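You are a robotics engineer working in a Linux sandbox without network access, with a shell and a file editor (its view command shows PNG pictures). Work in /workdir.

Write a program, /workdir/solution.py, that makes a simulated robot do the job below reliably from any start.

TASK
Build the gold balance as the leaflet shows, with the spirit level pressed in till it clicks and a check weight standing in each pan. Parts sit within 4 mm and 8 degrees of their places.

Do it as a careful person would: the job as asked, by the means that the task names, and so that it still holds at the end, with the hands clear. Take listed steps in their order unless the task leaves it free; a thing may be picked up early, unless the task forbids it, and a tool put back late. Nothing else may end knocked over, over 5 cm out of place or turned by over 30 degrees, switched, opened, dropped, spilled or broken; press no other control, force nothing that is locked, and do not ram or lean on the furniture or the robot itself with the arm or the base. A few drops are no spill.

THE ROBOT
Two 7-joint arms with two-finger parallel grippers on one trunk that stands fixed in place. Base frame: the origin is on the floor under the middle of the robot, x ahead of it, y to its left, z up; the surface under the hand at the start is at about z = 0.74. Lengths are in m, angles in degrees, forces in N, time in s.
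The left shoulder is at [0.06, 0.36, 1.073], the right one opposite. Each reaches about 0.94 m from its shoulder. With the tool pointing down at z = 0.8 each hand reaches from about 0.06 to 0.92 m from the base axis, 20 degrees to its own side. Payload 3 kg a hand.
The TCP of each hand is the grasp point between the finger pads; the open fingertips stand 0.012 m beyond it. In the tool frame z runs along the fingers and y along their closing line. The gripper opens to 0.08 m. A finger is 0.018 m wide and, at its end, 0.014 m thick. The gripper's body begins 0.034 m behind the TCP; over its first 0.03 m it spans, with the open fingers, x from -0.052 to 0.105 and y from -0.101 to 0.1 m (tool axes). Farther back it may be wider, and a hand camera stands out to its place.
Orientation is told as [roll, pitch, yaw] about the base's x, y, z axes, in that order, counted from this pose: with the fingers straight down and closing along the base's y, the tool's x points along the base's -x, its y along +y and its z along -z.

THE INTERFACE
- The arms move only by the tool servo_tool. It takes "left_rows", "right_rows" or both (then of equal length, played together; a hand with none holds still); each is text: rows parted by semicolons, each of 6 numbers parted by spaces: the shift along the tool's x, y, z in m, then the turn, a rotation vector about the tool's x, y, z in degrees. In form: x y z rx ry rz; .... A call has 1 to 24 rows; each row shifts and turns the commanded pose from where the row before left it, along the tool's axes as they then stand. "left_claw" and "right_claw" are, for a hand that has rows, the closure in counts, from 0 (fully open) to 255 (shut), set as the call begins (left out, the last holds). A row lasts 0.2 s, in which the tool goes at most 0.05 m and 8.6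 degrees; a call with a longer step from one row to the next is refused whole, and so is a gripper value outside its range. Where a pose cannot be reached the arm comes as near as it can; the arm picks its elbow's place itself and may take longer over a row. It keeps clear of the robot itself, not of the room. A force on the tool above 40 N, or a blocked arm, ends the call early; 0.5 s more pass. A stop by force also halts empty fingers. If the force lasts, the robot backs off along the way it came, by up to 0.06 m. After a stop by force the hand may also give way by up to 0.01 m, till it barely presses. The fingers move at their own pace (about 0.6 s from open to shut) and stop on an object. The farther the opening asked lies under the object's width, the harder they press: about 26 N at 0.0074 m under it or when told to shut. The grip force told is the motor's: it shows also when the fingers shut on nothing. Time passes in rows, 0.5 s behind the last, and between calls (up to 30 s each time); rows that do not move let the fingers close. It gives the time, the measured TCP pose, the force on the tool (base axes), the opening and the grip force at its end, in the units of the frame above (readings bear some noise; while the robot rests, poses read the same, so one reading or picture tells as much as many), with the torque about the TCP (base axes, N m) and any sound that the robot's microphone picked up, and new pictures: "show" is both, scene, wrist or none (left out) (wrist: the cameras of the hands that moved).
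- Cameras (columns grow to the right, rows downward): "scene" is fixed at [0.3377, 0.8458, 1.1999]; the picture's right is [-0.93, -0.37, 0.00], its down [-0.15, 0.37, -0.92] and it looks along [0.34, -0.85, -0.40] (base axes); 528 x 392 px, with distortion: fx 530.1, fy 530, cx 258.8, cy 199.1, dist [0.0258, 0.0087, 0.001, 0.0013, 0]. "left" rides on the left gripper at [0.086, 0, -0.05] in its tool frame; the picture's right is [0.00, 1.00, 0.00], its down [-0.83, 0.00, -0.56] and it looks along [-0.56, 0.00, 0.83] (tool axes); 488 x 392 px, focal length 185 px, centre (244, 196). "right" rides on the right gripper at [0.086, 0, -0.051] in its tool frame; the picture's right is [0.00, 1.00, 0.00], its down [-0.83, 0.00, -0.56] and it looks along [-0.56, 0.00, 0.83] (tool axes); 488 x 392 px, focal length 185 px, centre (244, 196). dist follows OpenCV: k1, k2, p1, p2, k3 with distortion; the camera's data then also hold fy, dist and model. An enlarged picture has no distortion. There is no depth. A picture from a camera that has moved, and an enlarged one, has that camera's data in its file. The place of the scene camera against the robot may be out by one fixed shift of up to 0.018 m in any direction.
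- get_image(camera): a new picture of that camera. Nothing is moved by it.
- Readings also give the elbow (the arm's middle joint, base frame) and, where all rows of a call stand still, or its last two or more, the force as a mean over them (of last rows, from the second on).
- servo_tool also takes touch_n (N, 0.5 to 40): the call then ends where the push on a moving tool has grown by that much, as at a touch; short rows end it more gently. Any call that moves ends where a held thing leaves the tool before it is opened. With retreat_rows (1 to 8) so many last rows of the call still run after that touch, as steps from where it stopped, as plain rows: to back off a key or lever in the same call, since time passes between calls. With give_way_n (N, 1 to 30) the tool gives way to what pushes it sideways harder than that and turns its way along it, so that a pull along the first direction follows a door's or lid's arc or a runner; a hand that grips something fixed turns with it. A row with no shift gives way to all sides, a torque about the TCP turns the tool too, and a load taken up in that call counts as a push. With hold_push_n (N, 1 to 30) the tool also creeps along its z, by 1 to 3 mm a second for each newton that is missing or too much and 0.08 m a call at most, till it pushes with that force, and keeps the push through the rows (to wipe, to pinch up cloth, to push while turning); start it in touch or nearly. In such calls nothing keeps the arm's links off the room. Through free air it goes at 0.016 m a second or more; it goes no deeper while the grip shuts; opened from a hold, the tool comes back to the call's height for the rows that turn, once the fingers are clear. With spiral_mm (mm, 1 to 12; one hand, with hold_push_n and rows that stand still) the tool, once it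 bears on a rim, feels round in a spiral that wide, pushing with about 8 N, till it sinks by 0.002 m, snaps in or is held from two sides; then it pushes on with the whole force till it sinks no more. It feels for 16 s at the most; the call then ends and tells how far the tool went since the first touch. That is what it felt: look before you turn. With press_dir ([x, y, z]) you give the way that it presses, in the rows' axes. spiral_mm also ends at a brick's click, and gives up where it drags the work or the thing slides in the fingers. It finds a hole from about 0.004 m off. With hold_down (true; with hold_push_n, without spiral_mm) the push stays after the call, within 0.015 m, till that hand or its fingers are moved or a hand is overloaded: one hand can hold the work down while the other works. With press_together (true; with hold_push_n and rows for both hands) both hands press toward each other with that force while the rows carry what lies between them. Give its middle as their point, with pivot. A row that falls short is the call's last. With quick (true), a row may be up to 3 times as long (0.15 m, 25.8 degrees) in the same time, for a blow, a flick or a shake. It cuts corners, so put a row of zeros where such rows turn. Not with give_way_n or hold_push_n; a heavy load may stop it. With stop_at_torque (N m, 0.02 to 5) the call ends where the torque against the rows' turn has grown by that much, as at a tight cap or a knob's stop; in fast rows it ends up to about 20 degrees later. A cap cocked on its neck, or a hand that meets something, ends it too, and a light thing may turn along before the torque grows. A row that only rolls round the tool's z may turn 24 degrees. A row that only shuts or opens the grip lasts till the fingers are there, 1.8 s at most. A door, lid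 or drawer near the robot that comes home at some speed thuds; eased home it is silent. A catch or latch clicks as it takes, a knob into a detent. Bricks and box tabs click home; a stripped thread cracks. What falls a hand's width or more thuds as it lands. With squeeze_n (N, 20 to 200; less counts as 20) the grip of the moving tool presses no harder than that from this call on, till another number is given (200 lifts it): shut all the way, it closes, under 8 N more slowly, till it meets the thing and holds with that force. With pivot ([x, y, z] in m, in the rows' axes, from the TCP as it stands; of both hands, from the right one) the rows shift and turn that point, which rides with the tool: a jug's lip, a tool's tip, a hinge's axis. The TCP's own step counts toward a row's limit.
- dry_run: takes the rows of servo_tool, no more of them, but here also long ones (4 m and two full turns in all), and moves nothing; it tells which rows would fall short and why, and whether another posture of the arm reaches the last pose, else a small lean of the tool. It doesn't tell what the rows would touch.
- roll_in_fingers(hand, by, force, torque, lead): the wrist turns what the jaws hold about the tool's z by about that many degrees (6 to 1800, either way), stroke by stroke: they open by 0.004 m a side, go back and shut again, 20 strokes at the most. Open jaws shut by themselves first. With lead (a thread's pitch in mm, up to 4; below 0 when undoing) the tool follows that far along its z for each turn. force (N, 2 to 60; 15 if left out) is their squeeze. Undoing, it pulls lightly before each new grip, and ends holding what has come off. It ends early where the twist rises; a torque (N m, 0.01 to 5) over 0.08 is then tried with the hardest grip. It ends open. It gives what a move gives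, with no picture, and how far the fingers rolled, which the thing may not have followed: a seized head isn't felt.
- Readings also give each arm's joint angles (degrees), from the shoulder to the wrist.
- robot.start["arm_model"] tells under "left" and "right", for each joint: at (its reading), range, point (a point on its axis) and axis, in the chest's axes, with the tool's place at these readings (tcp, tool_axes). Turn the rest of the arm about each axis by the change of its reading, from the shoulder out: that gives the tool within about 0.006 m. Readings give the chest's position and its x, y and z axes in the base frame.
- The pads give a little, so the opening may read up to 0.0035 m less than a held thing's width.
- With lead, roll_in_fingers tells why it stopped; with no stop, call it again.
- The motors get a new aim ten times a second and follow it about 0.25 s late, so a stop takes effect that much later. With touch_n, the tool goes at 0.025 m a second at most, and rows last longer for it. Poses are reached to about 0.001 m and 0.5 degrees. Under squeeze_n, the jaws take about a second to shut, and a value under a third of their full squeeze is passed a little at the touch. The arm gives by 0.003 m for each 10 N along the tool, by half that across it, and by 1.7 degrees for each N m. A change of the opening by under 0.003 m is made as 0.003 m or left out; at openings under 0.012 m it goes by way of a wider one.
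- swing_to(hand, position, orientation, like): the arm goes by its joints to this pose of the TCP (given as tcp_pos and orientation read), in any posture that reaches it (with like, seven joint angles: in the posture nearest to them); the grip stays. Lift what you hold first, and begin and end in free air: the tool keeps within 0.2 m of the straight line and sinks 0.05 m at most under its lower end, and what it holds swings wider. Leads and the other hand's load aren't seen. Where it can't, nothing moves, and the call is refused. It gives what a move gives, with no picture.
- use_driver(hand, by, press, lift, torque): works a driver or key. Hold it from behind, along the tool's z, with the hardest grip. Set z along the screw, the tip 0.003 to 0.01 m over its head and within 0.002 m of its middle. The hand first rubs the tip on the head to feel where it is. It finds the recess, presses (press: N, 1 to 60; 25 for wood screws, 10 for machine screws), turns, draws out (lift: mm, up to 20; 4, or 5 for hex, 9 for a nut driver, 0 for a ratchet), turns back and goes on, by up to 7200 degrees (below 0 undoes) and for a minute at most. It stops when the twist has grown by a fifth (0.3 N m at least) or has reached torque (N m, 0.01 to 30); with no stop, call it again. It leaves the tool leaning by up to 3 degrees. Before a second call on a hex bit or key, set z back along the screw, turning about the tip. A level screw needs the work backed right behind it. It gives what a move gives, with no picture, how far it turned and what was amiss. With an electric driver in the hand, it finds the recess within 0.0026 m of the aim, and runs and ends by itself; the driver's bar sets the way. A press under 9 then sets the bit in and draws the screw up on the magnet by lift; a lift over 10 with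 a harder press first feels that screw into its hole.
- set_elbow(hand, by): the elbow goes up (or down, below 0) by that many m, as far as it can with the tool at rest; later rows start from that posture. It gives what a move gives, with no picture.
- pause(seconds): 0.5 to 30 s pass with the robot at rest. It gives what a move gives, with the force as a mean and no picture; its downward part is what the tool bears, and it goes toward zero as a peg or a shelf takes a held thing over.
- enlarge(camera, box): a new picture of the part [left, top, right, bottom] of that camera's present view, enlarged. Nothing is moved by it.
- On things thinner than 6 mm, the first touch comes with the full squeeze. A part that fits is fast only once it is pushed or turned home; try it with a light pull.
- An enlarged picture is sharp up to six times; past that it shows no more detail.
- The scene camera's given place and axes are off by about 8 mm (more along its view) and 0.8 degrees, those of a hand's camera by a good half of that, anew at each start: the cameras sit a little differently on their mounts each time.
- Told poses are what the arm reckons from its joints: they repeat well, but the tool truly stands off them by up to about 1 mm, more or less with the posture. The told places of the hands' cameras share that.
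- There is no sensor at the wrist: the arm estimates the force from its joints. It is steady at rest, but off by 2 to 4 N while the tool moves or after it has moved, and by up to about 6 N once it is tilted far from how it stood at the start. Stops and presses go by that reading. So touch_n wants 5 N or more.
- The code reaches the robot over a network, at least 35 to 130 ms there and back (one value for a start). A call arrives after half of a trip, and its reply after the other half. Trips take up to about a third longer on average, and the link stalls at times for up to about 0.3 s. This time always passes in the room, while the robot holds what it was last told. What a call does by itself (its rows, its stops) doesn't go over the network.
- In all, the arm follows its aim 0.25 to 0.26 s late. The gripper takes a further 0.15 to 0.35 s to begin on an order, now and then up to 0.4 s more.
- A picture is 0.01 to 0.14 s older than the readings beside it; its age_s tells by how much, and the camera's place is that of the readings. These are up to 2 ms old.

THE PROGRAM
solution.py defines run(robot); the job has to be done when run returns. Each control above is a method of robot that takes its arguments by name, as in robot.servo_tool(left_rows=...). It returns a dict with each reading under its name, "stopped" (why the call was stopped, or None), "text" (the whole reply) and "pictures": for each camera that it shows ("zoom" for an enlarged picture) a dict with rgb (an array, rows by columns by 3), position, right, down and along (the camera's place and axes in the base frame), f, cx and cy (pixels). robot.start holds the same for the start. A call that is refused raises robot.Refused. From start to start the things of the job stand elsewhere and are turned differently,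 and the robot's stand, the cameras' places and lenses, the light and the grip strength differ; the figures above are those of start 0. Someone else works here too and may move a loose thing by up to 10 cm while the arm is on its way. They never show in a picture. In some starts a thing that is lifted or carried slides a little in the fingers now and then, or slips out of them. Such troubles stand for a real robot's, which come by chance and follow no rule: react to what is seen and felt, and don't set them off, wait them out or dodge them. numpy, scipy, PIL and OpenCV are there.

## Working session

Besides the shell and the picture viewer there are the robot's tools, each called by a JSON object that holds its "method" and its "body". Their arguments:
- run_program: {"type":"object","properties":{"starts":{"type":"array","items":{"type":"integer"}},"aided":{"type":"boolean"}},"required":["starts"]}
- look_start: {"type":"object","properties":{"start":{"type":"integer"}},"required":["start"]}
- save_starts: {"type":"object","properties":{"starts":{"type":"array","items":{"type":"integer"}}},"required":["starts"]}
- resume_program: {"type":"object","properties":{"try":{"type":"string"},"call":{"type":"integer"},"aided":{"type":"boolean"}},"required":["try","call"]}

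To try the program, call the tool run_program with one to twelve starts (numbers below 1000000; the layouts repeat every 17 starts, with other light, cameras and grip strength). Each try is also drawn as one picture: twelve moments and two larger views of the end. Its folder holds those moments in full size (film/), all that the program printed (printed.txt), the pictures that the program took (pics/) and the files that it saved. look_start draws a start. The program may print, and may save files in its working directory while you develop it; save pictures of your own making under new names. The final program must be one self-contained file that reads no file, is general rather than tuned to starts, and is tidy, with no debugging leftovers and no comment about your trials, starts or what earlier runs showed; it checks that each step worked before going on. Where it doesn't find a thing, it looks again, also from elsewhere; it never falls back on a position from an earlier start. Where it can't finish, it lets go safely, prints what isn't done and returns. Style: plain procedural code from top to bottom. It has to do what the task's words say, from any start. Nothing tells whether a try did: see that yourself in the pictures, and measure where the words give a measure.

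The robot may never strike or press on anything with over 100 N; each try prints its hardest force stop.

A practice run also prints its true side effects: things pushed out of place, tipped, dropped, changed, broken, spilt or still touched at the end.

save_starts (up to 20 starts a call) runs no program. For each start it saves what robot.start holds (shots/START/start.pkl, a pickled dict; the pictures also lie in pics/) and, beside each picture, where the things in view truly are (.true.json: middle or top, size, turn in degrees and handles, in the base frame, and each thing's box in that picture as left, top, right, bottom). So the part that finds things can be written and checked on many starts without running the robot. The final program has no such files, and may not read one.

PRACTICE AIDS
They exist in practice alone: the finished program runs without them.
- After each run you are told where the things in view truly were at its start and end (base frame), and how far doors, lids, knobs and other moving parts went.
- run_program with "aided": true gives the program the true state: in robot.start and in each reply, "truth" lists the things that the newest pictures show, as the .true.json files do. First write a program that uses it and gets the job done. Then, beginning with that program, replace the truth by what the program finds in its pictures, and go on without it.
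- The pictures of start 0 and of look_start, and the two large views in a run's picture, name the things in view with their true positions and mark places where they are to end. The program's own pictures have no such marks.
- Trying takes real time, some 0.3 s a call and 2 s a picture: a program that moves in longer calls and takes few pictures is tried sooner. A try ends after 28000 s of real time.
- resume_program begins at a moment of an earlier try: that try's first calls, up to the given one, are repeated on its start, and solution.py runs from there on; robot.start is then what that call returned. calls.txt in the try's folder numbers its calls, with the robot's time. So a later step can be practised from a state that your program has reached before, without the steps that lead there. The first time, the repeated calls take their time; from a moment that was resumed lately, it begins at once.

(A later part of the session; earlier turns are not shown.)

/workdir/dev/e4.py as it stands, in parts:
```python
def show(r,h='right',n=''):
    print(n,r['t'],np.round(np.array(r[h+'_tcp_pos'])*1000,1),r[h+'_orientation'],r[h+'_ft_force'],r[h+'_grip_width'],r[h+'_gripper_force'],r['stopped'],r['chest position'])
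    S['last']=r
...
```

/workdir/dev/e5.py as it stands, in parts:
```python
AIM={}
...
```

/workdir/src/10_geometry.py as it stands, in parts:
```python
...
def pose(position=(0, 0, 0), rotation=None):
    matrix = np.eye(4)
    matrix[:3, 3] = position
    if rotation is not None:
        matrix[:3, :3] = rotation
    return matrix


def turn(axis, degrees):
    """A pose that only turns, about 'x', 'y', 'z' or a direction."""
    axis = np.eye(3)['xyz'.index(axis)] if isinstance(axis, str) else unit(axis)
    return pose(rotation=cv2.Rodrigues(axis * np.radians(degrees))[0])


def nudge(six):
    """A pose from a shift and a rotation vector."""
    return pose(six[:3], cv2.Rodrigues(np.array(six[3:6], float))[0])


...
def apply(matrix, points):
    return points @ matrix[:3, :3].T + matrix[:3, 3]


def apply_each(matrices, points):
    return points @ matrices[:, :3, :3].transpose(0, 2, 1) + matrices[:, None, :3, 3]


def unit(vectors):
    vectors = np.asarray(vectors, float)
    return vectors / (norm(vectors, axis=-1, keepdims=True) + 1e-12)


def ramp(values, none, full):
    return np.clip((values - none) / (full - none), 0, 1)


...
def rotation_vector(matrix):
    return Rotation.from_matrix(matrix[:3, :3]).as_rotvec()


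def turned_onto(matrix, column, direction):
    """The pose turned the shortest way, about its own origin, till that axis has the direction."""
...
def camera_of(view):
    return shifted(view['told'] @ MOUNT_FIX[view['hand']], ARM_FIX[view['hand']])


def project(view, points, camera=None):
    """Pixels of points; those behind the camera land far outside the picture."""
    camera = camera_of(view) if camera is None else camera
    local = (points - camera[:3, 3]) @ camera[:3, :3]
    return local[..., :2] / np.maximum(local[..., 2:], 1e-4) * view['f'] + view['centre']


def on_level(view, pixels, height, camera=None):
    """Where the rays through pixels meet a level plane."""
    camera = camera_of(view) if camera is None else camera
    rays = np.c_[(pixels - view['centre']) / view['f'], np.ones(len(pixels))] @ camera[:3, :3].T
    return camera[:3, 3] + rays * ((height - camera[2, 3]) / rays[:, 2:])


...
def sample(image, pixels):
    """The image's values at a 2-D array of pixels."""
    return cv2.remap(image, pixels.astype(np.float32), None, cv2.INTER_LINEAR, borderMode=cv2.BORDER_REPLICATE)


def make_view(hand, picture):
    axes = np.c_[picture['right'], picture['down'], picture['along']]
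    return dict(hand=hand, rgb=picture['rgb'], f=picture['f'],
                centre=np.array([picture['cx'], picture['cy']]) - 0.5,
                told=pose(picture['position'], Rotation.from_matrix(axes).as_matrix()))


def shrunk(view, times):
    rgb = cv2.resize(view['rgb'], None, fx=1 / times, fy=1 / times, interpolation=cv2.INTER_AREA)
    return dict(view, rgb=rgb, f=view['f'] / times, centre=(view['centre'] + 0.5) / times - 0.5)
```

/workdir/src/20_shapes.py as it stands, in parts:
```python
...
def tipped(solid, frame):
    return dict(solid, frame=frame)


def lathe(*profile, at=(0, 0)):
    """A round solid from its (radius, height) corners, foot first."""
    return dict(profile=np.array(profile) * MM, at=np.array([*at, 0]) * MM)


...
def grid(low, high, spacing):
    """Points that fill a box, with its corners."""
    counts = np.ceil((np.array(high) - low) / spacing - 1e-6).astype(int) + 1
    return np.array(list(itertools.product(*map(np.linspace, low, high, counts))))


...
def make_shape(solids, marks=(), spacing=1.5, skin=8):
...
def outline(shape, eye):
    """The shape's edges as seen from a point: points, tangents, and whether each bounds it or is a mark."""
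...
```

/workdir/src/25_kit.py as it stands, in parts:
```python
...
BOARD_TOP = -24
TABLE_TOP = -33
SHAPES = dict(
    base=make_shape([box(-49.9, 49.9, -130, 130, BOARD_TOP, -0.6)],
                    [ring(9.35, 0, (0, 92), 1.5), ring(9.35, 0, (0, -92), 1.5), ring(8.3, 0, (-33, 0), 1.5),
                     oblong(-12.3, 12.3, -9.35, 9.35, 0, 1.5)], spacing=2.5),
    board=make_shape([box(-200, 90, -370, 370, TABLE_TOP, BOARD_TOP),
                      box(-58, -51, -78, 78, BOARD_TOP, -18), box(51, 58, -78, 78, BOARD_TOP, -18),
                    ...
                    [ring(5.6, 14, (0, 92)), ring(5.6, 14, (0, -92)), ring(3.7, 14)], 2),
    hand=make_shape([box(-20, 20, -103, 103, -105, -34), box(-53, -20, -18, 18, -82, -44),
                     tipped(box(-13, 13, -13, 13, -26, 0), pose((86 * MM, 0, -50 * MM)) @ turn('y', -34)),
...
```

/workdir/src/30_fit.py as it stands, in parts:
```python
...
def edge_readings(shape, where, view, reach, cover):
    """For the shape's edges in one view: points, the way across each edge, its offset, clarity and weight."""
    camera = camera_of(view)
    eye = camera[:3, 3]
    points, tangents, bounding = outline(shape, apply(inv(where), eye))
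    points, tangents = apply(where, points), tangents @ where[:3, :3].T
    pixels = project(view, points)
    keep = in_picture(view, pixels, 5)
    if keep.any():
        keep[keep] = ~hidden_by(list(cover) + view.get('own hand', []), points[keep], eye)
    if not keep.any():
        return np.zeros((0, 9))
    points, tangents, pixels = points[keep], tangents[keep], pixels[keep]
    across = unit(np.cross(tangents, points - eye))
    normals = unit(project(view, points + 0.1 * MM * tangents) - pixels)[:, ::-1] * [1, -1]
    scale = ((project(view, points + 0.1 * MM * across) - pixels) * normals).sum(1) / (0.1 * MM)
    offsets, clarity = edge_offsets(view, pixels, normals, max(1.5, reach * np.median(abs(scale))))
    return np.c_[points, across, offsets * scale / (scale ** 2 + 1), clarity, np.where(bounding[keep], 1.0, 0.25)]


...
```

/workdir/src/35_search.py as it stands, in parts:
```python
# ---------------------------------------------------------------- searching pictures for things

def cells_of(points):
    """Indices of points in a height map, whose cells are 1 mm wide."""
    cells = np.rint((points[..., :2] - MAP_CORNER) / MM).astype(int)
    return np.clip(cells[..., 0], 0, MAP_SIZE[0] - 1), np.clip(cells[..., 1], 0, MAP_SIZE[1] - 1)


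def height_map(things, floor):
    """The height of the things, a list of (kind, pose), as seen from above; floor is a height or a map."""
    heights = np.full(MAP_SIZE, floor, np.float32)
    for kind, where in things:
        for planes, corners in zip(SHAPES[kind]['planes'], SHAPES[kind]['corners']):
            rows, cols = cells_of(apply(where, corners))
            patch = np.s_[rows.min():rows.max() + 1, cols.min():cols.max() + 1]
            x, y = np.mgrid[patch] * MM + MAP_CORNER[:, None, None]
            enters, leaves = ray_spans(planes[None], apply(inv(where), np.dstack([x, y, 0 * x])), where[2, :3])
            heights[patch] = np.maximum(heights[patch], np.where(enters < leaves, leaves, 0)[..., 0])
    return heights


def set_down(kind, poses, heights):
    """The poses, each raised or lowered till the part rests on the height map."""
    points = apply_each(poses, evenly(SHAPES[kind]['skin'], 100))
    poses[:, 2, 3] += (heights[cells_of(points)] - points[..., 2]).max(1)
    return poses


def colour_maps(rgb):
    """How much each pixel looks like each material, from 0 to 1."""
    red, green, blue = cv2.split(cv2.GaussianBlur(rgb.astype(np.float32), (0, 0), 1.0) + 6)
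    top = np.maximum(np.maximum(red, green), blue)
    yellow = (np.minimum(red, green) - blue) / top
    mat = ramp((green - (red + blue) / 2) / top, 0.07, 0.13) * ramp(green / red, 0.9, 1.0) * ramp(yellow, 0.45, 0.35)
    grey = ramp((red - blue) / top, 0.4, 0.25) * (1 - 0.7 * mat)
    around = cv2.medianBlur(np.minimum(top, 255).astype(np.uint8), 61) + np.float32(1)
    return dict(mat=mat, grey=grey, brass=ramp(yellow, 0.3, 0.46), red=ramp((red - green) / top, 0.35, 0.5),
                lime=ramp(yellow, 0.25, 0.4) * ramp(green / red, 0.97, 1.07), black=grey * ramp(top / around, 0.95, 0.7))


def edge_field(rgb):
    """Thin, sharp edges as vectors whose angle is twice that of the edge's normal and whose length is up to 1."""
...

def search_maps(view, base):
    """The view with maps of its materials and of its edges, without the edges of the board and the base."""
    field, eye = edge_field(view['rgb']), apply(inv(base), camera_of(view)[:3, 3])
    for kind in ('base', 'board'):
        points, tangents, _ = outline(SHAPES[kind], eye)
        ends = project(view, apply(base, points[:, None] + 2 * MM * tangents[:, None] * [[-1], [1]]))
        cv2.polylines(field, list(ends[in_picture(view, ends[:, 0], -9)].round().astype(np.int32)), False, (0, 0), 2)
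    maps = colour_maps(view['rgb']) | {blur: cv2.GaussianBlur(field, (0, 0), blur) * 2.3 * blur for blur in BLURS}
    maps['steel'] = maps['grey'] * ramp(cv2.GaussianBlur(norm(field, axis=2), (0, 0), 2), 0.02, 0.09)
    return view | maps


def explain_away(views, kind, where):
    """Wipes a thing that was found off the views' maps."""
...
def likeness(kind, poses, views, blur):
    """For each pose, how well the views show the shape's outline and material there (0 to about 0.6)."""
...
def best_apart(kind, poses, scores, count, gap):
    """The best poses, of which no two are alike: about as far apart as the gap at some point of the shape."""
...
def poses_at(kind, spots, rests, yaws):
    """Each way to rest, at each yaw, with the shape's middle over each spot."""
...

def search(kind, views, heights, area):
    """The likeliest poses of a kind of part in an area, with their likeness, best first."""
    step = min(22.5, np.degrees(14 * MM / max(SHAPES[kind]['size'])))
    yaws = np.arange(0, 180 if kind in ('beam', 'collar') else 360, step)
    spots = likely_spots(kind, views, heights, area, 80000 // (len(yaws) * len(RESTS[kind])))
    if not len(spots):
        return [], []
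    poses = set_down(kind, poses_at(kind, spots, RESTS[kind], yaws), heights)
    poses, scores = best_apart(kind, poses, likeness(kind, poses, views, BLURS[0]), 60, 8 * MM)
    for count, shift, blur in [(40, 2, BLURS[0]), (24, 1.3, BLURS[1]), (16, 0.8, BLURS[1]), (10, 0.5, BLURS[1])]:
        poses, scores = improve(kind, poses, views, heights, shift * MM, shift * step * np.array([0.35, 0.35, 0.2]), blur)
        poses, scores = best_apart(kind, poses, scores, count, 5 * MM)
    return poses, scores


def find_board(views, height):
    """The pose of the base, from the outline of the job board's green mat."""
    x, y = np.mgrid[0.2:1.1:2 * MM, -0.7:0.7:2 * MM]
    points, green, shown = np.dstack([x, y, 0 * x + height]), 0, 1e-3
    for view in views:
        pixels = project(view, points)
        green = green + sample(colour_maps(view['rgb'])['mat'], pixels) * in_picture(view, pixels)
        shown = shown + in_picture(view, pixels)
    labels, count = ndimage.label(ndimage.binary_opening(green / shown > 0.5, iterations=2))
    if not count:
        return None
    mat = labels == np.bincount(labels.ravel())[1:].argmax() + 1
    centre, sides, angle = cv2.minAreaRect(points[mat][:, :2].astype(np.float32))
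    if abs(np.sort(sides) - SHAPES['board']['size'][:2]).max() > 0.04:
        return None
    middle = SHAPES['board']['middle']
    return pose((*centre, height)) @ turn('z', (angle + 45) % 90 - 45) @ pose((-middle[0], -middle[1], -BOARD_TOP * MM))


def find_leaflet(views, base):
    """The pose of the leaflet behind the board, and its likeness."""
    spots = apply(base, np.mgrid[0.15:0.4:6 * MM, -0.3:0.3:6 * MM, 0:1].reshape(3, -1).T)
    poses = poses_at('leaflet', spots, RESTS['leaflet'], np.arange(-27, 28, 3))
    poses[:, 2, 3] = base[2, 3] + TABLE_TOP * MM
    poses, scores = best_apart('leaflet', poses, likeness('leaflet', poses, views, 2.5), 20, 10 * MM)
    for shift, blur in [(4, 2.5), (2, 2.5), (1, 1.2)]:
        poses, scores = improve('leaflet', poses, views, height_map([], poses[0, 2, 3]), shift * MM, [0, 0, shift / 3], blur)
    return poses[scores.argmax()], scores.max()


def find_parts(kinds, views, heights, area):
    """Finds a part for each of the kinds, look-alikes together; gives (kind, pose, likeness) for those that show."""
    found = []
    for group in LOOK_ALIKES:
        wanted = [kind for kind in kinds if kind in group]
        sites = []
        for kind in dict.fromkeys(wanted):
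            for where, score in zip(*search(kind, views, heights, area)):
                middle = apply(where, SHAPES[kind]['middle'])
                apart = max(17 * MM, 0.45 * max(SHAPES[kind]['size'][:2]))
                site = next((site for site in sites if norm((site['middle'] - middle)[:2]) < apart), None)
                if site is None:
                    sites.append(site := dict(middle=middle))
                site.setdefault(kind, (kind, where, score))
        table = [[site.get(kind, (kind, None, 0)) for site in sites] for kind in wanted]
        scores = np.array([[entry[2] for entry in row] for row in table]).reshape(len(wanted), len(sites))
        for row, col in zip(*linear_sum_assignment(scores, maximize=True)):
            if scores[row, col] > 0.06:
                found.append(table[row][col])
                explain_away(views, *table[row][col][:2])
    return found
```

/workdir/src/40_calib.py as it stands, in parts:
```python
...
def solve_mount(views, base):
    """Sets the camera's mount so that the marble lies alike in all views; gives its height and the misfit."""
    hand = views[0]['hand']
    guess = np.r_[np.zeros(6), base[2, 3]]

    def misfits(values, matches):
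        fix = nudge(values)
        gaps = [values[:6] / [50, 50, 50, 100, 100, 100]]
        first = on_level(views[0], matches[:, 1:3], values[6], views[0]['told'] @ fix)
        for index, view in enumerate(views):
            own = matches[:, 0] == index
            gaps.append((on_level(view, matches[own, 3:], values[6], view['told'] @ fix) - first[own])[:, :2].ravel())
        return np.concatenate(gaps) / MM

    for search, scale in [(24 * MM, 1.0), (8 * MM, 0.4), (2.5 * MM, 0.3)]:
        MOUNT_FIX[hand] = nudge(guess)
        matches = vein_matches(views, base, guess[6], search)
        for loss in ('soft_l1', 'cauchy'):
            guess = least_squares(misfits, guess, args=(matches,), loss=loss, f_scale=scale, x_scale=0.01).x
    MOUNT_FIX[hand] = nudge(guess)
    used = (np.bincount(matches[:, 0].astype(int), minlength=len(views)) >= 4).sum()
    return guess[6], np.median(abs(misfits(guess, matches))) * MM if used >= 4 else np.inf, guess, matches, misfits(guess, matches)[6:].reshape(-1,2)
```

View /tmp/a.png

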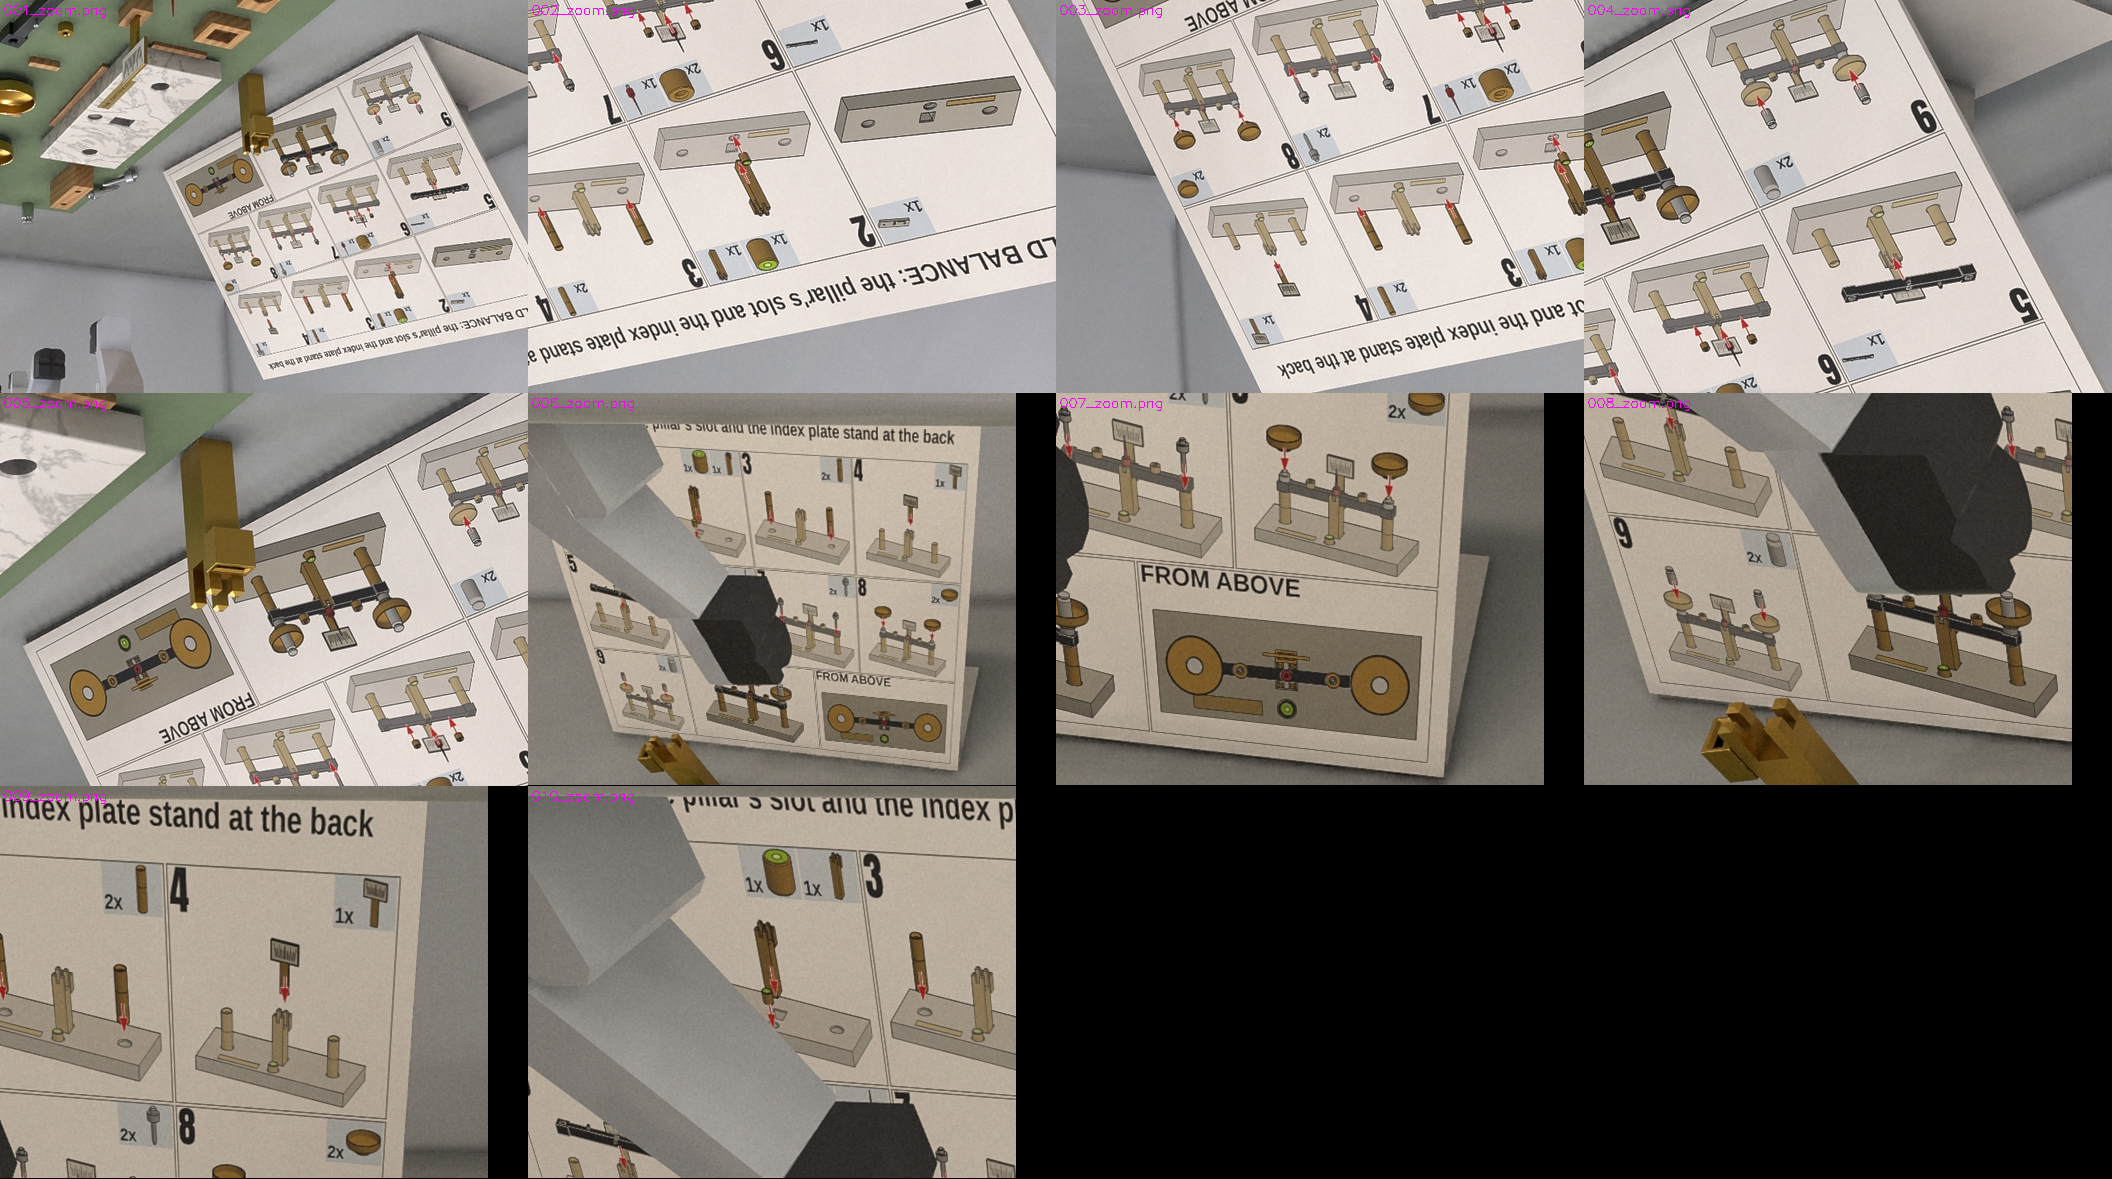

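```bash
cd /workdir; python - <<'E'
p='/workdir/src/25_kit.py'; s=open(p).read()
a=s.index("    hand=make_shape")
s=s[:a]+'''    hand=make_shape([box(-20, 20, -103, 103, -105, -34), box(-53, -20, -18, 18, -82, -44), box(20, 95, -13, 13, -80, -60),
                     tipped(box(-13, 13, -13, 13, -26, 0), pose((86 * MM, 0, -50 * MM)) @ turn('y', -34)),
                     lathe((55, -260), (55, -105))], spacing=20, skin=12),
    finger=make_shape([box(-9, 9, 0, 14, -8, 12), box(-10.5, 10.5, 10, 26, -34, -24),
                       tipped(box(-10, 10, 0, 7, -27, 0), pose((0, 7 * MM, -6 * MM)) @ turn('x', 33))], skin=4.7),
)
MATERIAL = dict(leaflet='grey', level='brass', collar='brass', post='brass', carrier='steel', weight='steel',
                pan='brass', pointer='red', plate='brass', pillar='brass', beam='black')
LOOK_ALIKES = [('pan',), ('beam',), ('pillar', 'post'), ('plate',), ('pointer',), ('level', 'collar'),
               ('weight', 'carrier')]

# Spots that tell a part's ends and its look-alikes apart: their colour, their places, and the way they face.
SIGNS = dict(level=[('lime', [(5, 0, 14.6), (-5, 0, 14.6), (0, 5, 14.6), (0, -5, 14.6)], UP)],
             collar=[('dark', [(0, 0, 9)], UP), ('dark', [(0, 0, 1)], -UP)],
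             post=[('dark', [(0, 0, 63)], UP)],
             plate=[('grey', [(-1.4, 15, 52), (-1.4, -15, 52), (-1.4, 15, 66), (-1.4, -15, 66)], (-1, 0, 0))])

# The ways in which a part can rest on a level surface.
DOWN = turn('y', 180)
UPRIGHT, LYING = np.eye(4), turn('y', 90)
RESTS = dict(leaflet=[turn('y', -62)], level=[UPRIGHT, LYING], collar=[UPRIGHT, LYING], post=[UPRIGHT, LYING],
             weight=[UPRIGHT, LYING], carrier=[UPRIGHT, turn('y', 80), turn('y', 100)],
             pan=[UPRIGHT, turn('y', 25), DOWN], pointer=[turn('y', 70), turn('y', 97)], plate=[LYING], beam=[UPRIGHT],
             pillar=[UPRIGHT, turn('x', 90), turn('x', -90), turn('y', -90)])

# Where a part stands in the board's wooden holders, and how deep.
HOLDERS = dict(pillar=([(15, 190, -21)], 10), post=([(14.7, 263, -21), (14.7, 317, -21)], 10),
               carrier=([(25, -191, -21), (25, -239, -21)], 34),
               plate=([(-75, 190, -22)], 14), pointer=([(-75, 260, -21)], 8))

# The ways to hold a part: the axis along which the fingers close, its width, and two corners of the area between them.
GRIPS = dict(level=[('y', 16, (0, 0, 1), (0, 0, 13.6))],
             collar=[('y', 15, (0, 0, 0.5), (0, 0, 9.5))],
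             post=[('y', 18, (0, 0, 25), (0, 0, 66))],
             carrier=[('y', 18, (0, 0, 34.5), (0, 0, 43.2))],
             weight=[('y', 18, (0, 0, 1), (0, 0, 22))],
             pan=[('y', 58, (0, 0, 14), (0, 0, 23))],
             pointer=[('y', 12, (0, 0, 8), (0, 0, 16.5))],
             plate=[('x', 2.8, (0, -8, 48), (0, 8, 72)), ('y', 46, (0, 0, 44), (0, 0, 72))],
             pillar=[('y', 18, (-8, 0, 35), (8, 0, 74)), ('x', 24, (0, -8, 25), (0, 8, 50)),
                     ('x', 35.8, (5.9, -8, 57), (5.9, 8, 75))],
             beam=[('x', 11, (0, 18, 0), (0, 72, 14)), ('x', 11, (0, -72, 0), (0, -18, 14))])

# The leaflet's steps in their order: the part, what it sits on, its place there, and how deep it goes in.
SEATS = {
    'spirit level': ('level', 'base', (-33, 0, -7), 7),
    'pillar': ('pillar', 'base', (0, 0, -14), 14),
    'left post': ('post', 'base', (0, 92, -14), 14),
    'right post': ('post', 'base', (0, -92, -14), 14),
    'index plate': ('plate', 'pillar', (17.9, 0, 58), 18),
    'beam': ('beam', 'pillar', (0, 0, 68.4), 18),
    'left collar': ('collar', 'beam', (0, 46, 14), 8),
    'right collar': ('collar', 'beam', (0, -46, 14), 8),
    'pointer': ('pointer', 'beam', (0, 0, 6), 8),
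    'left carrier': ('carrier', 'beam', (0, 92, -20), 34),
    'right carrier': ('carrier', 'beam', (0, -92, -20), 34),
    'left pan': ('pan', 'left carrier', (0, 0, 44), 6),
    'right pan': ('pan', 'right carrier', (0, 0, 44), 6),
    'left weight': ('weight', 'left pan', (0, 0, 9), 14),
    'right weight': ('weight', 'right pan', (0, 0, 9), 14),
}


'''
open(p,'w').write(s)

p='/workdir/src/35_search.py'; s=open(p).read()
s=s.replace("""    return dict(mat=mat, grey=grey, brass=ramp(yellow, 0.3, 0.46), red=ramp((red - green) / top, 0.35, 0.5),
                lime=ramp(yellow, 0.25, 0.4) * ramp(green / red, 0.97, 1.07), black=grey * ramp(top / around, 0.95, 0.7))""",
"""    return dict(mat=mat, grey=grey, brass=ramp(yellow, 0.3, 0.46), red=ramp((red - green) / top, 0.35, 0.5),
                lime=ramp(yellow, 0.25, 0.4) * ramp(green / red, 0.95, 1.05), dark=ramp(top / around, 0.65, 0.4),
                black=grey * ramp(top / around, 0.95, 0.7))""")
s=s.replace("""    if not len(spots):
        return [], []
""","""    if not len(spots):
        return in_holders(kind, area), likeness(kind, in_holders(kind, area), views, BLURS[1])
""")
s=s.replace("""        poses, scores = best_apart(kind, poses, scores, count, 5 * MM)
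    return poses, scores
""","""        poses, scores = best_apart(kind, poses, scores, count, 5 * MM)
    poses = np.r_[poses, in_holders(kind, area)]
    return best_apart(kind, poses, likeness(kind, poses, views, BLURS[1]), 12, 5 * MM)
""")
s=s.replace("def search(kind, views","""def in_holders(kind, area=(-9, 9, -9, 9)):
    \"\"\"The poses in which a kind of part can stand in the board's holders in an area.\"\"\"
    places = [FIXTURES['board'] @ pose(np.array(place) * MM) for place in HOLDERS.get(kind, [()])[0]]
    return np.array([place @ turn('z', yaw) for place in places for yaw in ((0, 180) if kind == 'pillar' else (0,))
                     if area[0] < place[0, 3] < area[1] and area[2] < place[1, 3] < area[3]]).reshape(-1, 4, 4)


def search(kind, views""")
s=s.replace("""def search_maps(view, base):""","""def search_maps(view):""").replace("""    field, eye = edge_field(view['rgb']), apply(inv(base), camera_of(view)[:3, 3])
    for kind in ('base', 'board'):
        points, tangents, _ = outline(SHAPES[kind], eye)
        ends = project(view, apply(base, points""","""    field = edge_field(view['rgb'])
    for kind in ('base', 'board'):
        points, tangents, _ = outline(SHAPES[kind], apply(inv(FIXTURES[kind]), camera_of(view)[:3, 3]))
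        ends = project(view, apply(FIXTURES[kind], points""")
s=s.replace("""def find_leaflet(views, base):
    \"\"\"The pose of the leaflet behind the board, and its likeness.\"\"\"
""","""def find_leaflet(views):
    \"\"\"The pose of the leaflet behind the board, and its likeness.\"\"\"
    base = FIXTURES['base']
""")
s=s.replace("""def height_map(things, floor):
    \"\"\"The height of the things, a list of (kind, pose), as seen from above; floor is a height or a map.\"\"\"
    heights = np.full(MAP_SIZE, floor, np.float32)
""","""def table_height():
    return FIXTURES['base'][2, 3] + TABLE_TOP * MM if FIXTURES else TABLE_ABOUT


def height_map(things, under=None):
    \"\"\"The height of the things, a list of (kind, pose), as seen from above; on the table or on another map.\"\"\"
    heights = np.full(MAP_SIZE, table_height() if under is None else under, np.float32)
""")
s=s.replace("poses[:, 2, 3] = base[2, 3] + TABLE_TOP * MM","poses[:, 2, 3] = table_height()").replace("height_map([], poses[0, 2, 3])","height_map([])")
s=s.replace("""def find_board(views, height):
    \"\"\"The pose of the base, from the outline of the job board's green mat.\"\"\"
""","""def find_board(views):
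    \"\"\"The pose of the job board, from the outline of its green mat.\"\"\"
    height = TABLE_ABOUT + (BOARD_TOP - TABLE_TOP) * MM
""")
s=s.replace("""            for where, score in zip(*search(kind, views, heights, area)):
                middle = apply(where, SHAPES[kind]['middle'])
""","""            for where, score in zip(*search(kind, views, heights, area)):
                middle = apply(where, SHAPES[kind]['middle'])
                if any(norm((middle - spot)[:2]) < 15 * MM for spot in ruled_out):
                    continue
""").replace("def find_parts(kinds, views, heights, area):","def find_parts(kinds, views, heights, area, ruled_out=()):")
s+='''def sign_of(kind, where, maps):
    """How far the spots that tell a part's ends apart show as they should (-1 to 1; 0 where none can be seen)."""
    total, weight = 0.0, 0.05
    for (colour, places, facing), view in itertools.product(SIGNS.get(kind, ()), maps):
        points = apply(where, np.array(places) * MM)
        square = ramp(unit(camera_of(view)[:3, 3] - points.mean(0)) @ where[:3, :3] @ facing, 0.2 + 0.25 * (colour == 'dark'), 0.7)
        total += square * (2 * sample(view[colour], project(view, points)[None]).mean() - 1)
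        weight += square
    return total / weight


def end_for_end(kind, where):
    middle = SHAPES[kind]['middle']
    return where @ pose(middle) @ turn('z' if kind == 'plate' else 'y', 180) @ pose(-middle)


def squared_up(kind, where):
    """The pose turned about the part's middle till its axis is exactly upright, level or upside down."""
    middle, axis = SHAPES[kind]['middle'], where[:3, 2]
    direction = UP * np.sign(axis[2]) if abs(axis[2]) > 0.7 else unit(axis * [1, 1, 0])
    return turned_onto(where @ pose(middle), 2, direction) @ pose(-middle)


def best_fit(guesses, views, maps, cover):
    """Fits each guess, a (kind, pose), to close views; gives the best kind, its pose and its merit."""
    results = []
    for kind, guess in guesses:
        where, quality = fit(kind, guess, views, cover, (4, 4, 4, 10, 10, 10), reaches=(2.5, 1.3, 0.7, 0.5))
        results.append((kind, where, quality + 0.15 * sign_of(kind, where, maps)))
        if kind in ('level', 'post', 'plate', 'weight') and quality > 0.3:
            where, quality = fit(kind, end_for_end(kind, where), views, cover, (4, 4, 4, 10, 10, 10), reaches=(0.7, 0.5))
            results.append((kind, where, quality + 0.15 * sign_of(kind, where, maps)))
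    return max(results, key=lambda result: result[2])


def close_maps(views, point):
    """Search maps of close views, at the scale of the survey's."""
    scales = [view['f'] * MM / norm(camera_of(view)[:3, 3] - point) for view in views]
    return [search_maps(shrunk(view, max(1.0, scale / 1.6))) for view, scale in zip(views, scales)]


def identify(kinds, guess, views, cover):
    """Which of the kinds the close views show near the guess, a (kind, pose); with its pose and merit."""
    middle = apply(guess[1], SHAPES[guess[0]]['middle'])
    maps, heights = close_maps(views, middle), height_map(FIXTURES.items())
    for kind, where in cover:
        if kind not in FIXTURES:
            explain_away(maps, kind, where)
    guesses = [guess, (guess[0], squared_up(*guess))]
    for kind in kinds:
        poses, scores = search(kind, maps, heights, (middle[:2, None] + [-22 * MM, 22 * MM]).ravel())
        guesses += [(kind, where) for where in poses[:2]] + [(kind, squared_up(kind, where)) for where in poses[:1]]
    return best_fit(guesses, views, maps, cover)


'''
open(p,'w').write(s)

p='/workdir/src/40_calib.py'; s=open(p).read()
s=s.replace(", guess, matches, misfits(guess, matches)[6:].reshape(-1,2)","")
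s=s.replace("first = on_level(views[0], matches[:, 1:3], values[6], views[0]['told'] @ fix)","first = on_level(views[0], matches[:, 1:3], values[6], views[0]['told'] @ fix)")
open(p,'w').write(s)
E
cat > src/50_move.py <<'E'
# ---------------------------------------------------------------- where a hand can be

def things(but=None):
    """All that stands on the table, as (kind, pose), but for one part."""
    parts = [part for part in LOOSE + list(SEATED.values()) if part is not but]
    return list(FIXTURES.items()) + [(part['kind'], part['pose']) for part in parts]


def tool_pose(hand):
    angles = Rotation.from_euler('xyz', READINGS[hand + '_orientation'], degrees=True)
    return pose(READINGS[hand + '_tcp_pos'] + ARM_FIX[hand], angles.as_matrix()) @ DOWN


def bearing(hand, positions):
    """The direction in which positions lie from the shoulder, in degrees."""
    ahead, left, _ = np.moveaxis(positions - SHOULDER[hand], -1, 0)
    return np.degrees(np.arctan2(left, ahead))


def attitudes(hand, tools):
    """How tools lean from straight down (rotation vectors) and are twisted from the arm's bearing, in degrees."""
    pointing = tools[:, :3, 2]
    leans = unit(np.cross(-UP, pointing)) * np.degrees(np.arccos(np.clip(-pointing[:, 2:], -1, 1)))
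    closing = Rotation.from_rotvec(-leans, degrees=True).apply(tools[:, :3, 1])
    twists = np.degrees(np.arctan2(-closing[:, 0], closing[:, 1])) - bearing(hand, tools[:, :3, 3])
    return leans, (twists + 135) % 360 - 135


def stances(hand, positions, leans, twists):
    """Tool poses from their positions and attitudes."""
    yaws = Rotation.from_rotvec(np.outer(twists + bearing(hand, positions), UP), degrees=True)
    tools = np.tile(np.eye(4), (len(positions), 1, 1))
    tools[:, :3, :3] = (Rotation.from_rotvec(leans, degrees=True) * yaws).as_matrix() @ DOWN[:3, :3]
    tools[:, :3, 3] = positions
    return tools


def strain(hand, tools):
    """What it costs the arm to take the poses: infinite beyond its reach or its wrist's range."""
    pointing = tools[:, :3, 2]
    flange = tools[:, :3, 3] - 0.207 * pointing - SHOULDER[hand]
    along = (flange * pointing).sum(1)
    spare = 0.719 - np.hypot(along, norm(flange - along[:, None] * pointing, axis=1) - 0.088)
    leans, twists = attitudes(hand, tools)
    cost = (norm(leans, axis=1) / 30) ** 2 + 2 * ramp(spare, 0.05, 0.01) ** 2
    cost += 0.3 * abs(twists) / 90 + 2 * ramp(abs(twists - 45), 120, 155)
    return np.where((spare > 0.01) & (abs(twists - 45) < 155) & (norm(leans, axis=1) < 55), cost, np.inf)


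def widened(heights, mm):
    return cv2.dilate(heights, cv2.getStructuringElement(cv2.MORPH_ELLIPSE, (2 * mm + 1, 2 * mm + 1)))


def finger_poses(opening):
    return [side @ pose((0, opening / 2, 0)) for side in (UPRIGHT, turn('z', 180))]


def finger_skin(opening):
    return np.vstack([apply(finger, SHAPES['finger']['skin']) for finger in finger_poses(opening)])


def sunk_by(tools, points, heights):
    """For each tool pose, how far the deepest of the points that ride with it lies under the height map."""
    depths = []
    for some in np.array_split(tools.astype(np.float32), len(tools) // 500 + 1):
        cloud = apply_each(some, points.astype(np.float32))
        depths.append((heights[cells_of(cloud)] - cloud[..., 2]).max(1))
    return np.concatenate(depths)


def raised(tools, heights):
    lifted = tools.copy()
    lifted[..., 2, 3] += heights
    return lifted


# ---------------------------------------------------------------- moving

def between(hand, start, end, step=0.04, degrees=7.5):
    """Poses on the straight way to the end, twisting the way that the wrist's range allows."""
    leans, twists = attitudes(hand, np.array([start, end]))
    ends = np.c_[[start[:3, 3], end[:3, 3]], leans, twists]
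    change = ends[1] - ends[0]
    turning = norm(change[3:6]) + abs(change[6] + np.diff(bearing(hand, ends[:, :3]))[0])
    count = int(max(norm(change[:3]) / step, turning / degrees)) + 1
    values = np.linspace(ends[0], ends[1], count + 1)[1:]
    return list(stances(hand, values[:, :3], values[:, 3:6], values[:, 6]))


def rows_along(poses):
    steps = [inv(start) @ end for start, end in zip(poses, poses[1:])]
    return ';'.join(' '.join(f'{value:.6f}' for value in [*step[:3, 3], *np.degrees(rotation_vector(step))]) for step in steps)


def move(robot, routes, settle=0, opening=None, **options):
    """Takes each hand along its route, a list of poses, then rests for some rows. Gives why it stopped, or None."""
    paths = {hand: [AIM[hand]] for hand in routes}
    for hand, route in routes.items():
        for goal in route:
            paths[hand] += between(hand, paths[hand][-1], goal)
        if opening is not None:
            options[hand + '_claw'] = int(np.clip(round(255 * (1 - opening / 0.08)), 0, 255))
    length = max(map(len, paths.values())) + settle
    for first in range(0, length - 1, 24):
        rows = {hand + '_rows': rows_along((path + path[-1:] * length)[:length][first:first + 25]) for hand, path in paths.items()}
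        READINGS.update(robot.servo_tool(**rows, **options))
        if READINGS['stopped']:
            break
    for hand, path in paths.items():
        miss = inv(path[-1]) @ tool_pose(hand)
        miss = np.r_[miss[:3, 3], rotation_vector(miss)]
        astray = READINGS['stopped'] or 'hold_push_n' in options or norm(miss[:3]) > 4 * MM or norm(miss[3:]) > 0.03
        AIM[hand] = path[-1] @ nudge(miss * (1 if astray else 0.25 if settle else 0))
    return READINGS['stopped']


def in_reach(robot, hand, route):
    """Whether the arm can go from where it is through these poses."""
    path = [AIM[hand]]
    for goal in route:
        path += between(hand, path[-1], goal, 0.3, 60)
    try:
        return 'fall short' not in robot.dry_run(**{hand + '_rows': rows_along(path[:25])})['text']
    except robot.Refused:
        return False


def route_to(hand, start, goal, load=None, hold=None):
    """A way up, across and down, no higher than the hand and its load need to clear all that stands on the table."""
    points = np.r_[SHAPES['hand']['skin'], finger_skin(READINGS[hand + '_grip_width'])]
    if load is not None:
        points = np.r_[points, apply(hold, SHAPES[load['kind']]['skin'])]
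    tools = np.array([start] + between(hand, start, goal, 0.01, 4))
    height = (tools[:, 2, 3] + sunk_by(tools, points, widened(height_map(things(load)), 14))).max() + 18 * MM
    return [raised(tool, max(0, height - tool[2, 3])) for tool in (start, goal)] + [goal]


def parking_pose(hand):
    return stances(hand, np.array([[0.42, 0.42 * SIDE[hand], table_height() + 0.29]]), np.zeros((1, 3)), np.zeros(1))[0]


def travel(robot, hand, goal, load=None, hold=None, settle=3, opening=None):
    """Takes a hand to a pose, with the other hand out of the way. Gives whether it got there."""
    other = HANDS[1 - HANDS.index(hand)]
    if norm(AIM[other][:3, 3] - parking_pose(other)[:3, 3]) > 0.02:
        move(robot, {other: route_to(other, AIM[other], parking_pose(other))})
    stopped = move(robot, {hand: route_to(hand, AIM[hand], goal, load, hold)}, settle, opening)
    return not stopped and norm(tool_pose(hand)[:3, 3] - goal[:3, 3]) < 5 * MM


# ---------------------------------------------------------------- looking

def enlarged(robot, hand, centre, half):
    """A view of the part of the hand camera's picture about a pixel, half being half its width."""
    size = np.array(LENS[hand]['rgb'].shape[1::-1])
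    half = np.clip(half, size[0] / 12 + 1, size[0] / 2) * size / size[0]
    centre = np.clip(centre, half, size - half)
    reply = robot.enlarge(camera=hand, box=[int(round(edge)) for edge in (*(centre - half), *(centre + half))])
    fingers = [('finger', tool_pose(hand) @ finger) for finger in finger_poses(READINGS[hand + '_grip_width'])]
    return make_view(hand, reply['pictures']['zoom']) | {'own hand': fingers}


def view_of(robot, hand, point, span):
    """A view from where the hand is, that shows about that far to each side of a point."""
    camera = tool_pose(hand) @ LENS[hand]['mount'] @ MOUNT_FIX[hand]
    return enlarged(robot, hand, project(LENS[hand], point, camera), LENS[hand]['f'] * span / apply(inv(camera), point)[2])


def viewpoint(hand, point, twist, heights):
    """A free pose with about that twist from which the hand looks at a point, and its cost."""
    choices = np.array(list(itertools.product((0, 8, 16, 24, 32), (-40, -20, 0, 20, 40))))
    outward = unit(np.cross((point - SHOULDER[hand]) * [1, 1, 0], UP))
    tools = stances(hand, np.tile(point, (len(choices), 1)), choices[:, :1] * outward, twist + choices[:, 1])
    tools = tools @ pose((0, 0, -85 * MM))
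    lifts = np.maximum(sunk_by(tools, np.r_[SHAPES['hand']['skin'], finger_skin(0.08)], heights) + 20 * MM, 0)
    tools = raised(tools, lifts)
    costs = strain(hand, tools) + lifts / 0.04 + (choices[:, 1] / 25) ** 2
    return tools[costs.argmin()], costs.min()


def look_at(robot, kind, where, twists, hand=None):
    """Close views of a part from several sides, by the hand that has the best view unless one is named."""
    point, heights = apply(where, SHAPES[kind]['middle']), widened(height_map(things()), 14)
    stands = {hand: [viewpoint(hand, point, twist, heights) for twist in twists] for hand in HANDS}
    hand = hand or min(HANDS, key=lambda hand: sum(min(cost, 99) for _, cost in stands[hand]) - SIDE[hand] * point[1])
    if attitudes(hand, AIM[hand][None])[1][0] > np.mean(twists):
        stands[hand].reverse()
    views = []
    for tool, cost in stands[hand]:
        if np.isfinite(cost):
            travel(robot, hand, tool, opening=0.08)
            views.append(view_of(robot, hand, point, max(48 * MM, 0.55 * max(SHAPES[kind]['size']) + 20 * MM)))
    return views


def survey(robot, number):
    """Wide views of the whole table, by both hands at once; each number looks from other places."""
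    move(robot, {hand: route_to(hand, AIM[hand], parking_pose(hand)) for hand in HANDS}, opening=0.08)
    aside = 0.035 * np.array([np.sin(2.4 * number), np.sin(1.7 * number)])
    views = []
    for row, (ahead, lean) in enumerate([(0.5, 0), (0.645, 0), (0.79, 10)]):
        for step in range(4)[::-1 if row % 2 else 1]:
            spots = dict(left=0.47 - 0.135 * step, right=-0.065 - 0.135 * step)
            move(robot, {hand: [pose((ahead - abs(aside[0]), y + aside[1] * (abs(y) < 0.4), table_height() + 0.26)) @ turn('y', -lean) @ DOWN]
                         for hand, y in spots.items()}, settle=3)
            views += [enlarged(robot, hand, LENS[hand]['centre'] * [1, 0.6], 122) for hand in HANDS]
    return views


E
cat > src/60_plan.py <<'E'
# ---------------------------------------------------------------- planning how to move a part

def spins_of(kind):
    """The turns about its axis that leave a part as it was."""
    return np.array([turn('z', angle) for angle in np.arange(0, 360, 22.5 if SHAPES[kind]['round'] else 180 if kind == 'beam' else 360)])


def grips_of(kind, where, closing, low, high):
    """Tool poses in the part's frame, with the middle of the pads on the area from low to high."""
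    level = np.degrees(np.arctan2(-where[2, 1], -where[2, 0])) if SHAPES[kind]['round'] else 90 * (closing == 'x')
    spins = np.arange(0, 360, 22.5 if SHAPES[kind]['round'] else 180) + level
    turns = np.array([turn('z', spin) @ turn('y', angle) @ DOWN for spin in spins for angle in np.arange(0, 360, 7.5)])
    turns = turns[(where @ turns)[:, 2, 2] < -0.57]
    inset = np.minimum(7 * MM, (high - low) / 2)
    return np.array([pose(point) @ one @ pose((0, 0, -3 * MM)) for point in grid(low + inset, high - inset, 10 * MM)
                     for one in turns]).reshape(-1, 4, 4)


def purchase(grips, low, high):
    """How long a stretch of the area from low to high lies between the pads."""
    x, _, z = np.moveaxis(apply_each(inv(grips), grid(low, high, 1 * MM)), 2, 0)
    inside = (abs(x) < 8.5 * MM) & (z > -5 * MM) & (z < 11.7 * MM)
    return np.hypot(*[np.where(inside, along, -1).max(1) - np.where(inside, along, 1).min(1) for along in (x, z)]) * inside.any(1)


def drawn_back(grips, wheres, by):
    """The grips, moved between the pads so that the tool comes up by that much."""
    tools = wheres @ grips
    upward = tools[:, 2, :3] * [1, 0, 1]
    moved = grips.copy()
    moved[:, :3, 3] += np.einsum('nij,nj->ni', grips[:, :3, :3], upward) * (np.maximum(by, 0) / (upward ** 2).sum(1))[:, None]
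    return moved


def obstacle_maps(part):
    """Height maps without the part, widened by the room that the fingers and the hand need, and would like."""
    heights = height_map(things(part))
    return {room: widened(heights, room) for room in (0, 2, 6, 9, 18)}


def lift_needed(tools, width, maps, own):
    """How far tools must rise for the hand to clear the maps and own, the part's map, with the fingers shut or open."""
    fingers = np.r_[finger_skin(width), finger_skin(opening_for(width))]
    return np.maximum(sunk_by(tools, fingers, maps[2]) + 1.5 * MM, sunk_by(tools, SHAPES['hand']['skin'], np.maximum(maps[9], own)) + 4 * MM)


def crowding(tools, width, maps):
    """What it costs to come near other things."""
    return (ramp(sunk_by(tools, finger_skin(opening_for(width)), maps[6]), -1 * MM, 5 * MM)
            + ramp(sunk_by(tools, SHAPES['hand']['skin'], maps[18]), -12 * MM, 10 * MM))


def opening_for(width):
    return max(width + 10 * MM, 15 * MM)


def plans_for(kind, where, goal, maps):
    """Ways to take a part from where it is to the goal in one grip, cheapest first."""
    plans = []
    goals = goal @ spins_of(kind)
    own, own_there = (widened(height_map([(kind, place)]), 9) for place in (where, goal))
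    for hand, (number, (closing, width, low, high)) in itertools.product(HANDS, enumerate(GRIPS[kind])):
        width, low, high = width * MM, np.array(low) * MM, np.array(high) * MM
        grips = grips_of(kind, where, closing, low, high)
        grips = grips[np.isfinite(strain(hand, where @ grips))] if len(grips) else grips
        if not len(grips):
            continue
        grips = drawn_back(grips, where, lift_needed(where @ grips, width, maps, own))
        costs = strain(hand, where @ grips) + crowding(where @ grips, width, maps)
        usable = purchase(grips, low, high) > 3.5 * MM
        grips, costs = np.repeat(grips[usable], len(goals), 0), np.repeat(costs[usable], len(goals))
        ends = np.tile(goals, (usable.sum(), 1, 1))
        if not len(grips):
            continue
        costs = costs + 1.5 * strain(hand, ends @ grips)
        best = np.argsort(costs)[:min(4000, np.isfinite(costs).sum())]
        if not len(best):
            continue
        grips, ends, costs = grips[best], ends[best], costs[best]
        grips = drawn_back(grips, ends, lift_needed(ends @ grips, width, maps, own_there))
        held = purchase(grips, low, high)
        clear = (held > 3.5 * MM) & (lift_needed(where @ grips, width, maps, own) < 0.5 * MM)
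        lever = norm(grips[:, :3, 3] - SHAPES[kind]['middle'], axis=1)
        costs += crowding(ends @ grips, width, maps) + 3 * ramp(held, 12 * MM, 3 * MM) ** 2 + lever / 0.04 + 2 * (kind == 'plate') * number
        plans += [dict(hand=hand, grip=grips[i], width=width, goal=ends[i], cost=costs[i]) for i in np.flatnonzero(clear)]
    return sorted(plans, key=lambda plan: plan['cost'])


def first_in_reach(robot, where, plans):
    """The cheapest plan that the arm can follow; one like a plan that it can't isn't tried."""
    refused = []
    for plan in plans:
        pick, place = where @ plan['grip'], plan['goal'] @ plan['grip']
        if any(hand == plan['hand'] and max(abs(pick - a).max(), abs(place - b).max()) < 0.3 for hand, a, b in refused):
            continue
        if in_reach(robot, plan['hand'], [raised(pick, 0.08), pick, raised(pick, 0.08), raised(place, 0.05), place]):
            return plan
        refused.append((plan['hand'], pick, place))
        if len(refused) == 12:
            break
    return None


def free_spots(part, heights, near, radius):
    """Level spots on the board and on the marble with that much room around them, nearest to a point first."""
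    board = FIXTURES['board']
    spots = apply(board, grid((-0.175, -0.33, 0), (0.035, 0.33, 0), 15 * MM))
    spots[:, 2] = heights[cells_of(spots)]
    room = int(radius / MM)
    level = (widened(heights, room) + widened(-heights, room))[cells_of(spots)] < 0.5 * MM
    level &= np.minimum(abs(spots[:, 2] - board[2, 3]), abs(spots[:, 2] - board[2, 3] - BOARD_TOP * MM)) < 2 * MM
    for _, parent, place, _ in SEATS.values():
        level &= (parent != 'base') | (norm((spots - apply(board, np.array(place) * MM))[:, :2], axis=1) > radius + 10 * MM)
    chosen = []
    for spot in sorted(spots[level], key=lambda spot: norm(spot - near)):
        if all(norm(spot - other) > 50 * MM for other in chosen):
            chosen.append(spot)
    return chosen


def stopovers(part, seat, heights):
    """Poses in which a part can be left to be gripped anew, each with its depth: upright ones, then lying ones."""
    kind, board = part['kind'], FIXTURES['board']
    near = np.array([min(seat[0, 3] - 0.12, 0.6), 0.5 * (seat[1, 3] + part['pose'][1, 3]) / 2, seat[2, 3]])
    empty = [place for place in in_holders(kind) if heights[cells_of(place[:3, 3])] < place[2, 3] + HOLDERS[kind][1] * MM + 3 * MM]
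    upright, lying = [], []
    if kind not in ('carrier', 'pointer', 'plate'):
        spots = free_spots(part, heights, near, norm(SHAPES[kind]['size'][:2]) / 2 + 5 * MM)
        spots = spots[:3] + [spot for spot in spots[3:] if spot[2] > board[2, 3] - 5 * MM][:3]
        upright = [(pose(spot, board[:3, :3]), 0) for spot in spots]
    upright += [(place, HOLDERS[kind][1] * MM) for place in empty]
    rests = [rest for rest in RESTS[kind] if abs(rest[2, 2]) < 0.5][:3 if kind == 'pillar' else 1]
    for spot in free_spots(part, heights, near, max(SHAPES[kind]['size']) / 2 + 12 * MM)[:3] if rests else []:
        for rest, heading in itertools.product(rests, (90, -90, 135, -135, 180, 45, -45)):
            yaw = heading - np.degrees(np.arctan2(rest[1, 2], rest[0, 2]))
            lying.append((set_down(kind, poses_at(kind, spot[None], [rest], [yaw]), heights)[0], 0))
    return upright, lying


def next_move(robot, part, seat, depth, direct):
    """A plan that takes the part to its seat, or else to a stopover from which it can get there; or None."""
    kind, where, maps = part['kind'], part['pose'], obstacle_maps(part)
    if kind == 'collar' and where[2, 2] < 0:
        where = part['pose'] = end_for_end(kind, where)
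    plan = first_in_reach(robot, where, plans_for(kind, where, seat, maps)) if direct else None
    if plan:
        return dict(plan, depth=depth, final=True)
    upright, lying = stopovers(part, seat, maps[0])
    onward = [stop for stop in upright if plans_for(kind, stop[0], seat, maps)]
    for stop, stop_depth in onward + lying:
        plans = plans_for(kind, where, stop, maps)
        goals = [seat] + [other for other, _ in onward if stop[2, 2] < 0.9]
        if plans and any(first_in_reach(robot, stop, plans_for(kind, stop, goal, maps)) for goal in goals):
            plan = first_in_reach(robot, where, plans)
            if plan:
                return dict(plan, depth=stop_depth, final=False)
    return None


E
```

```text
(no output)
```

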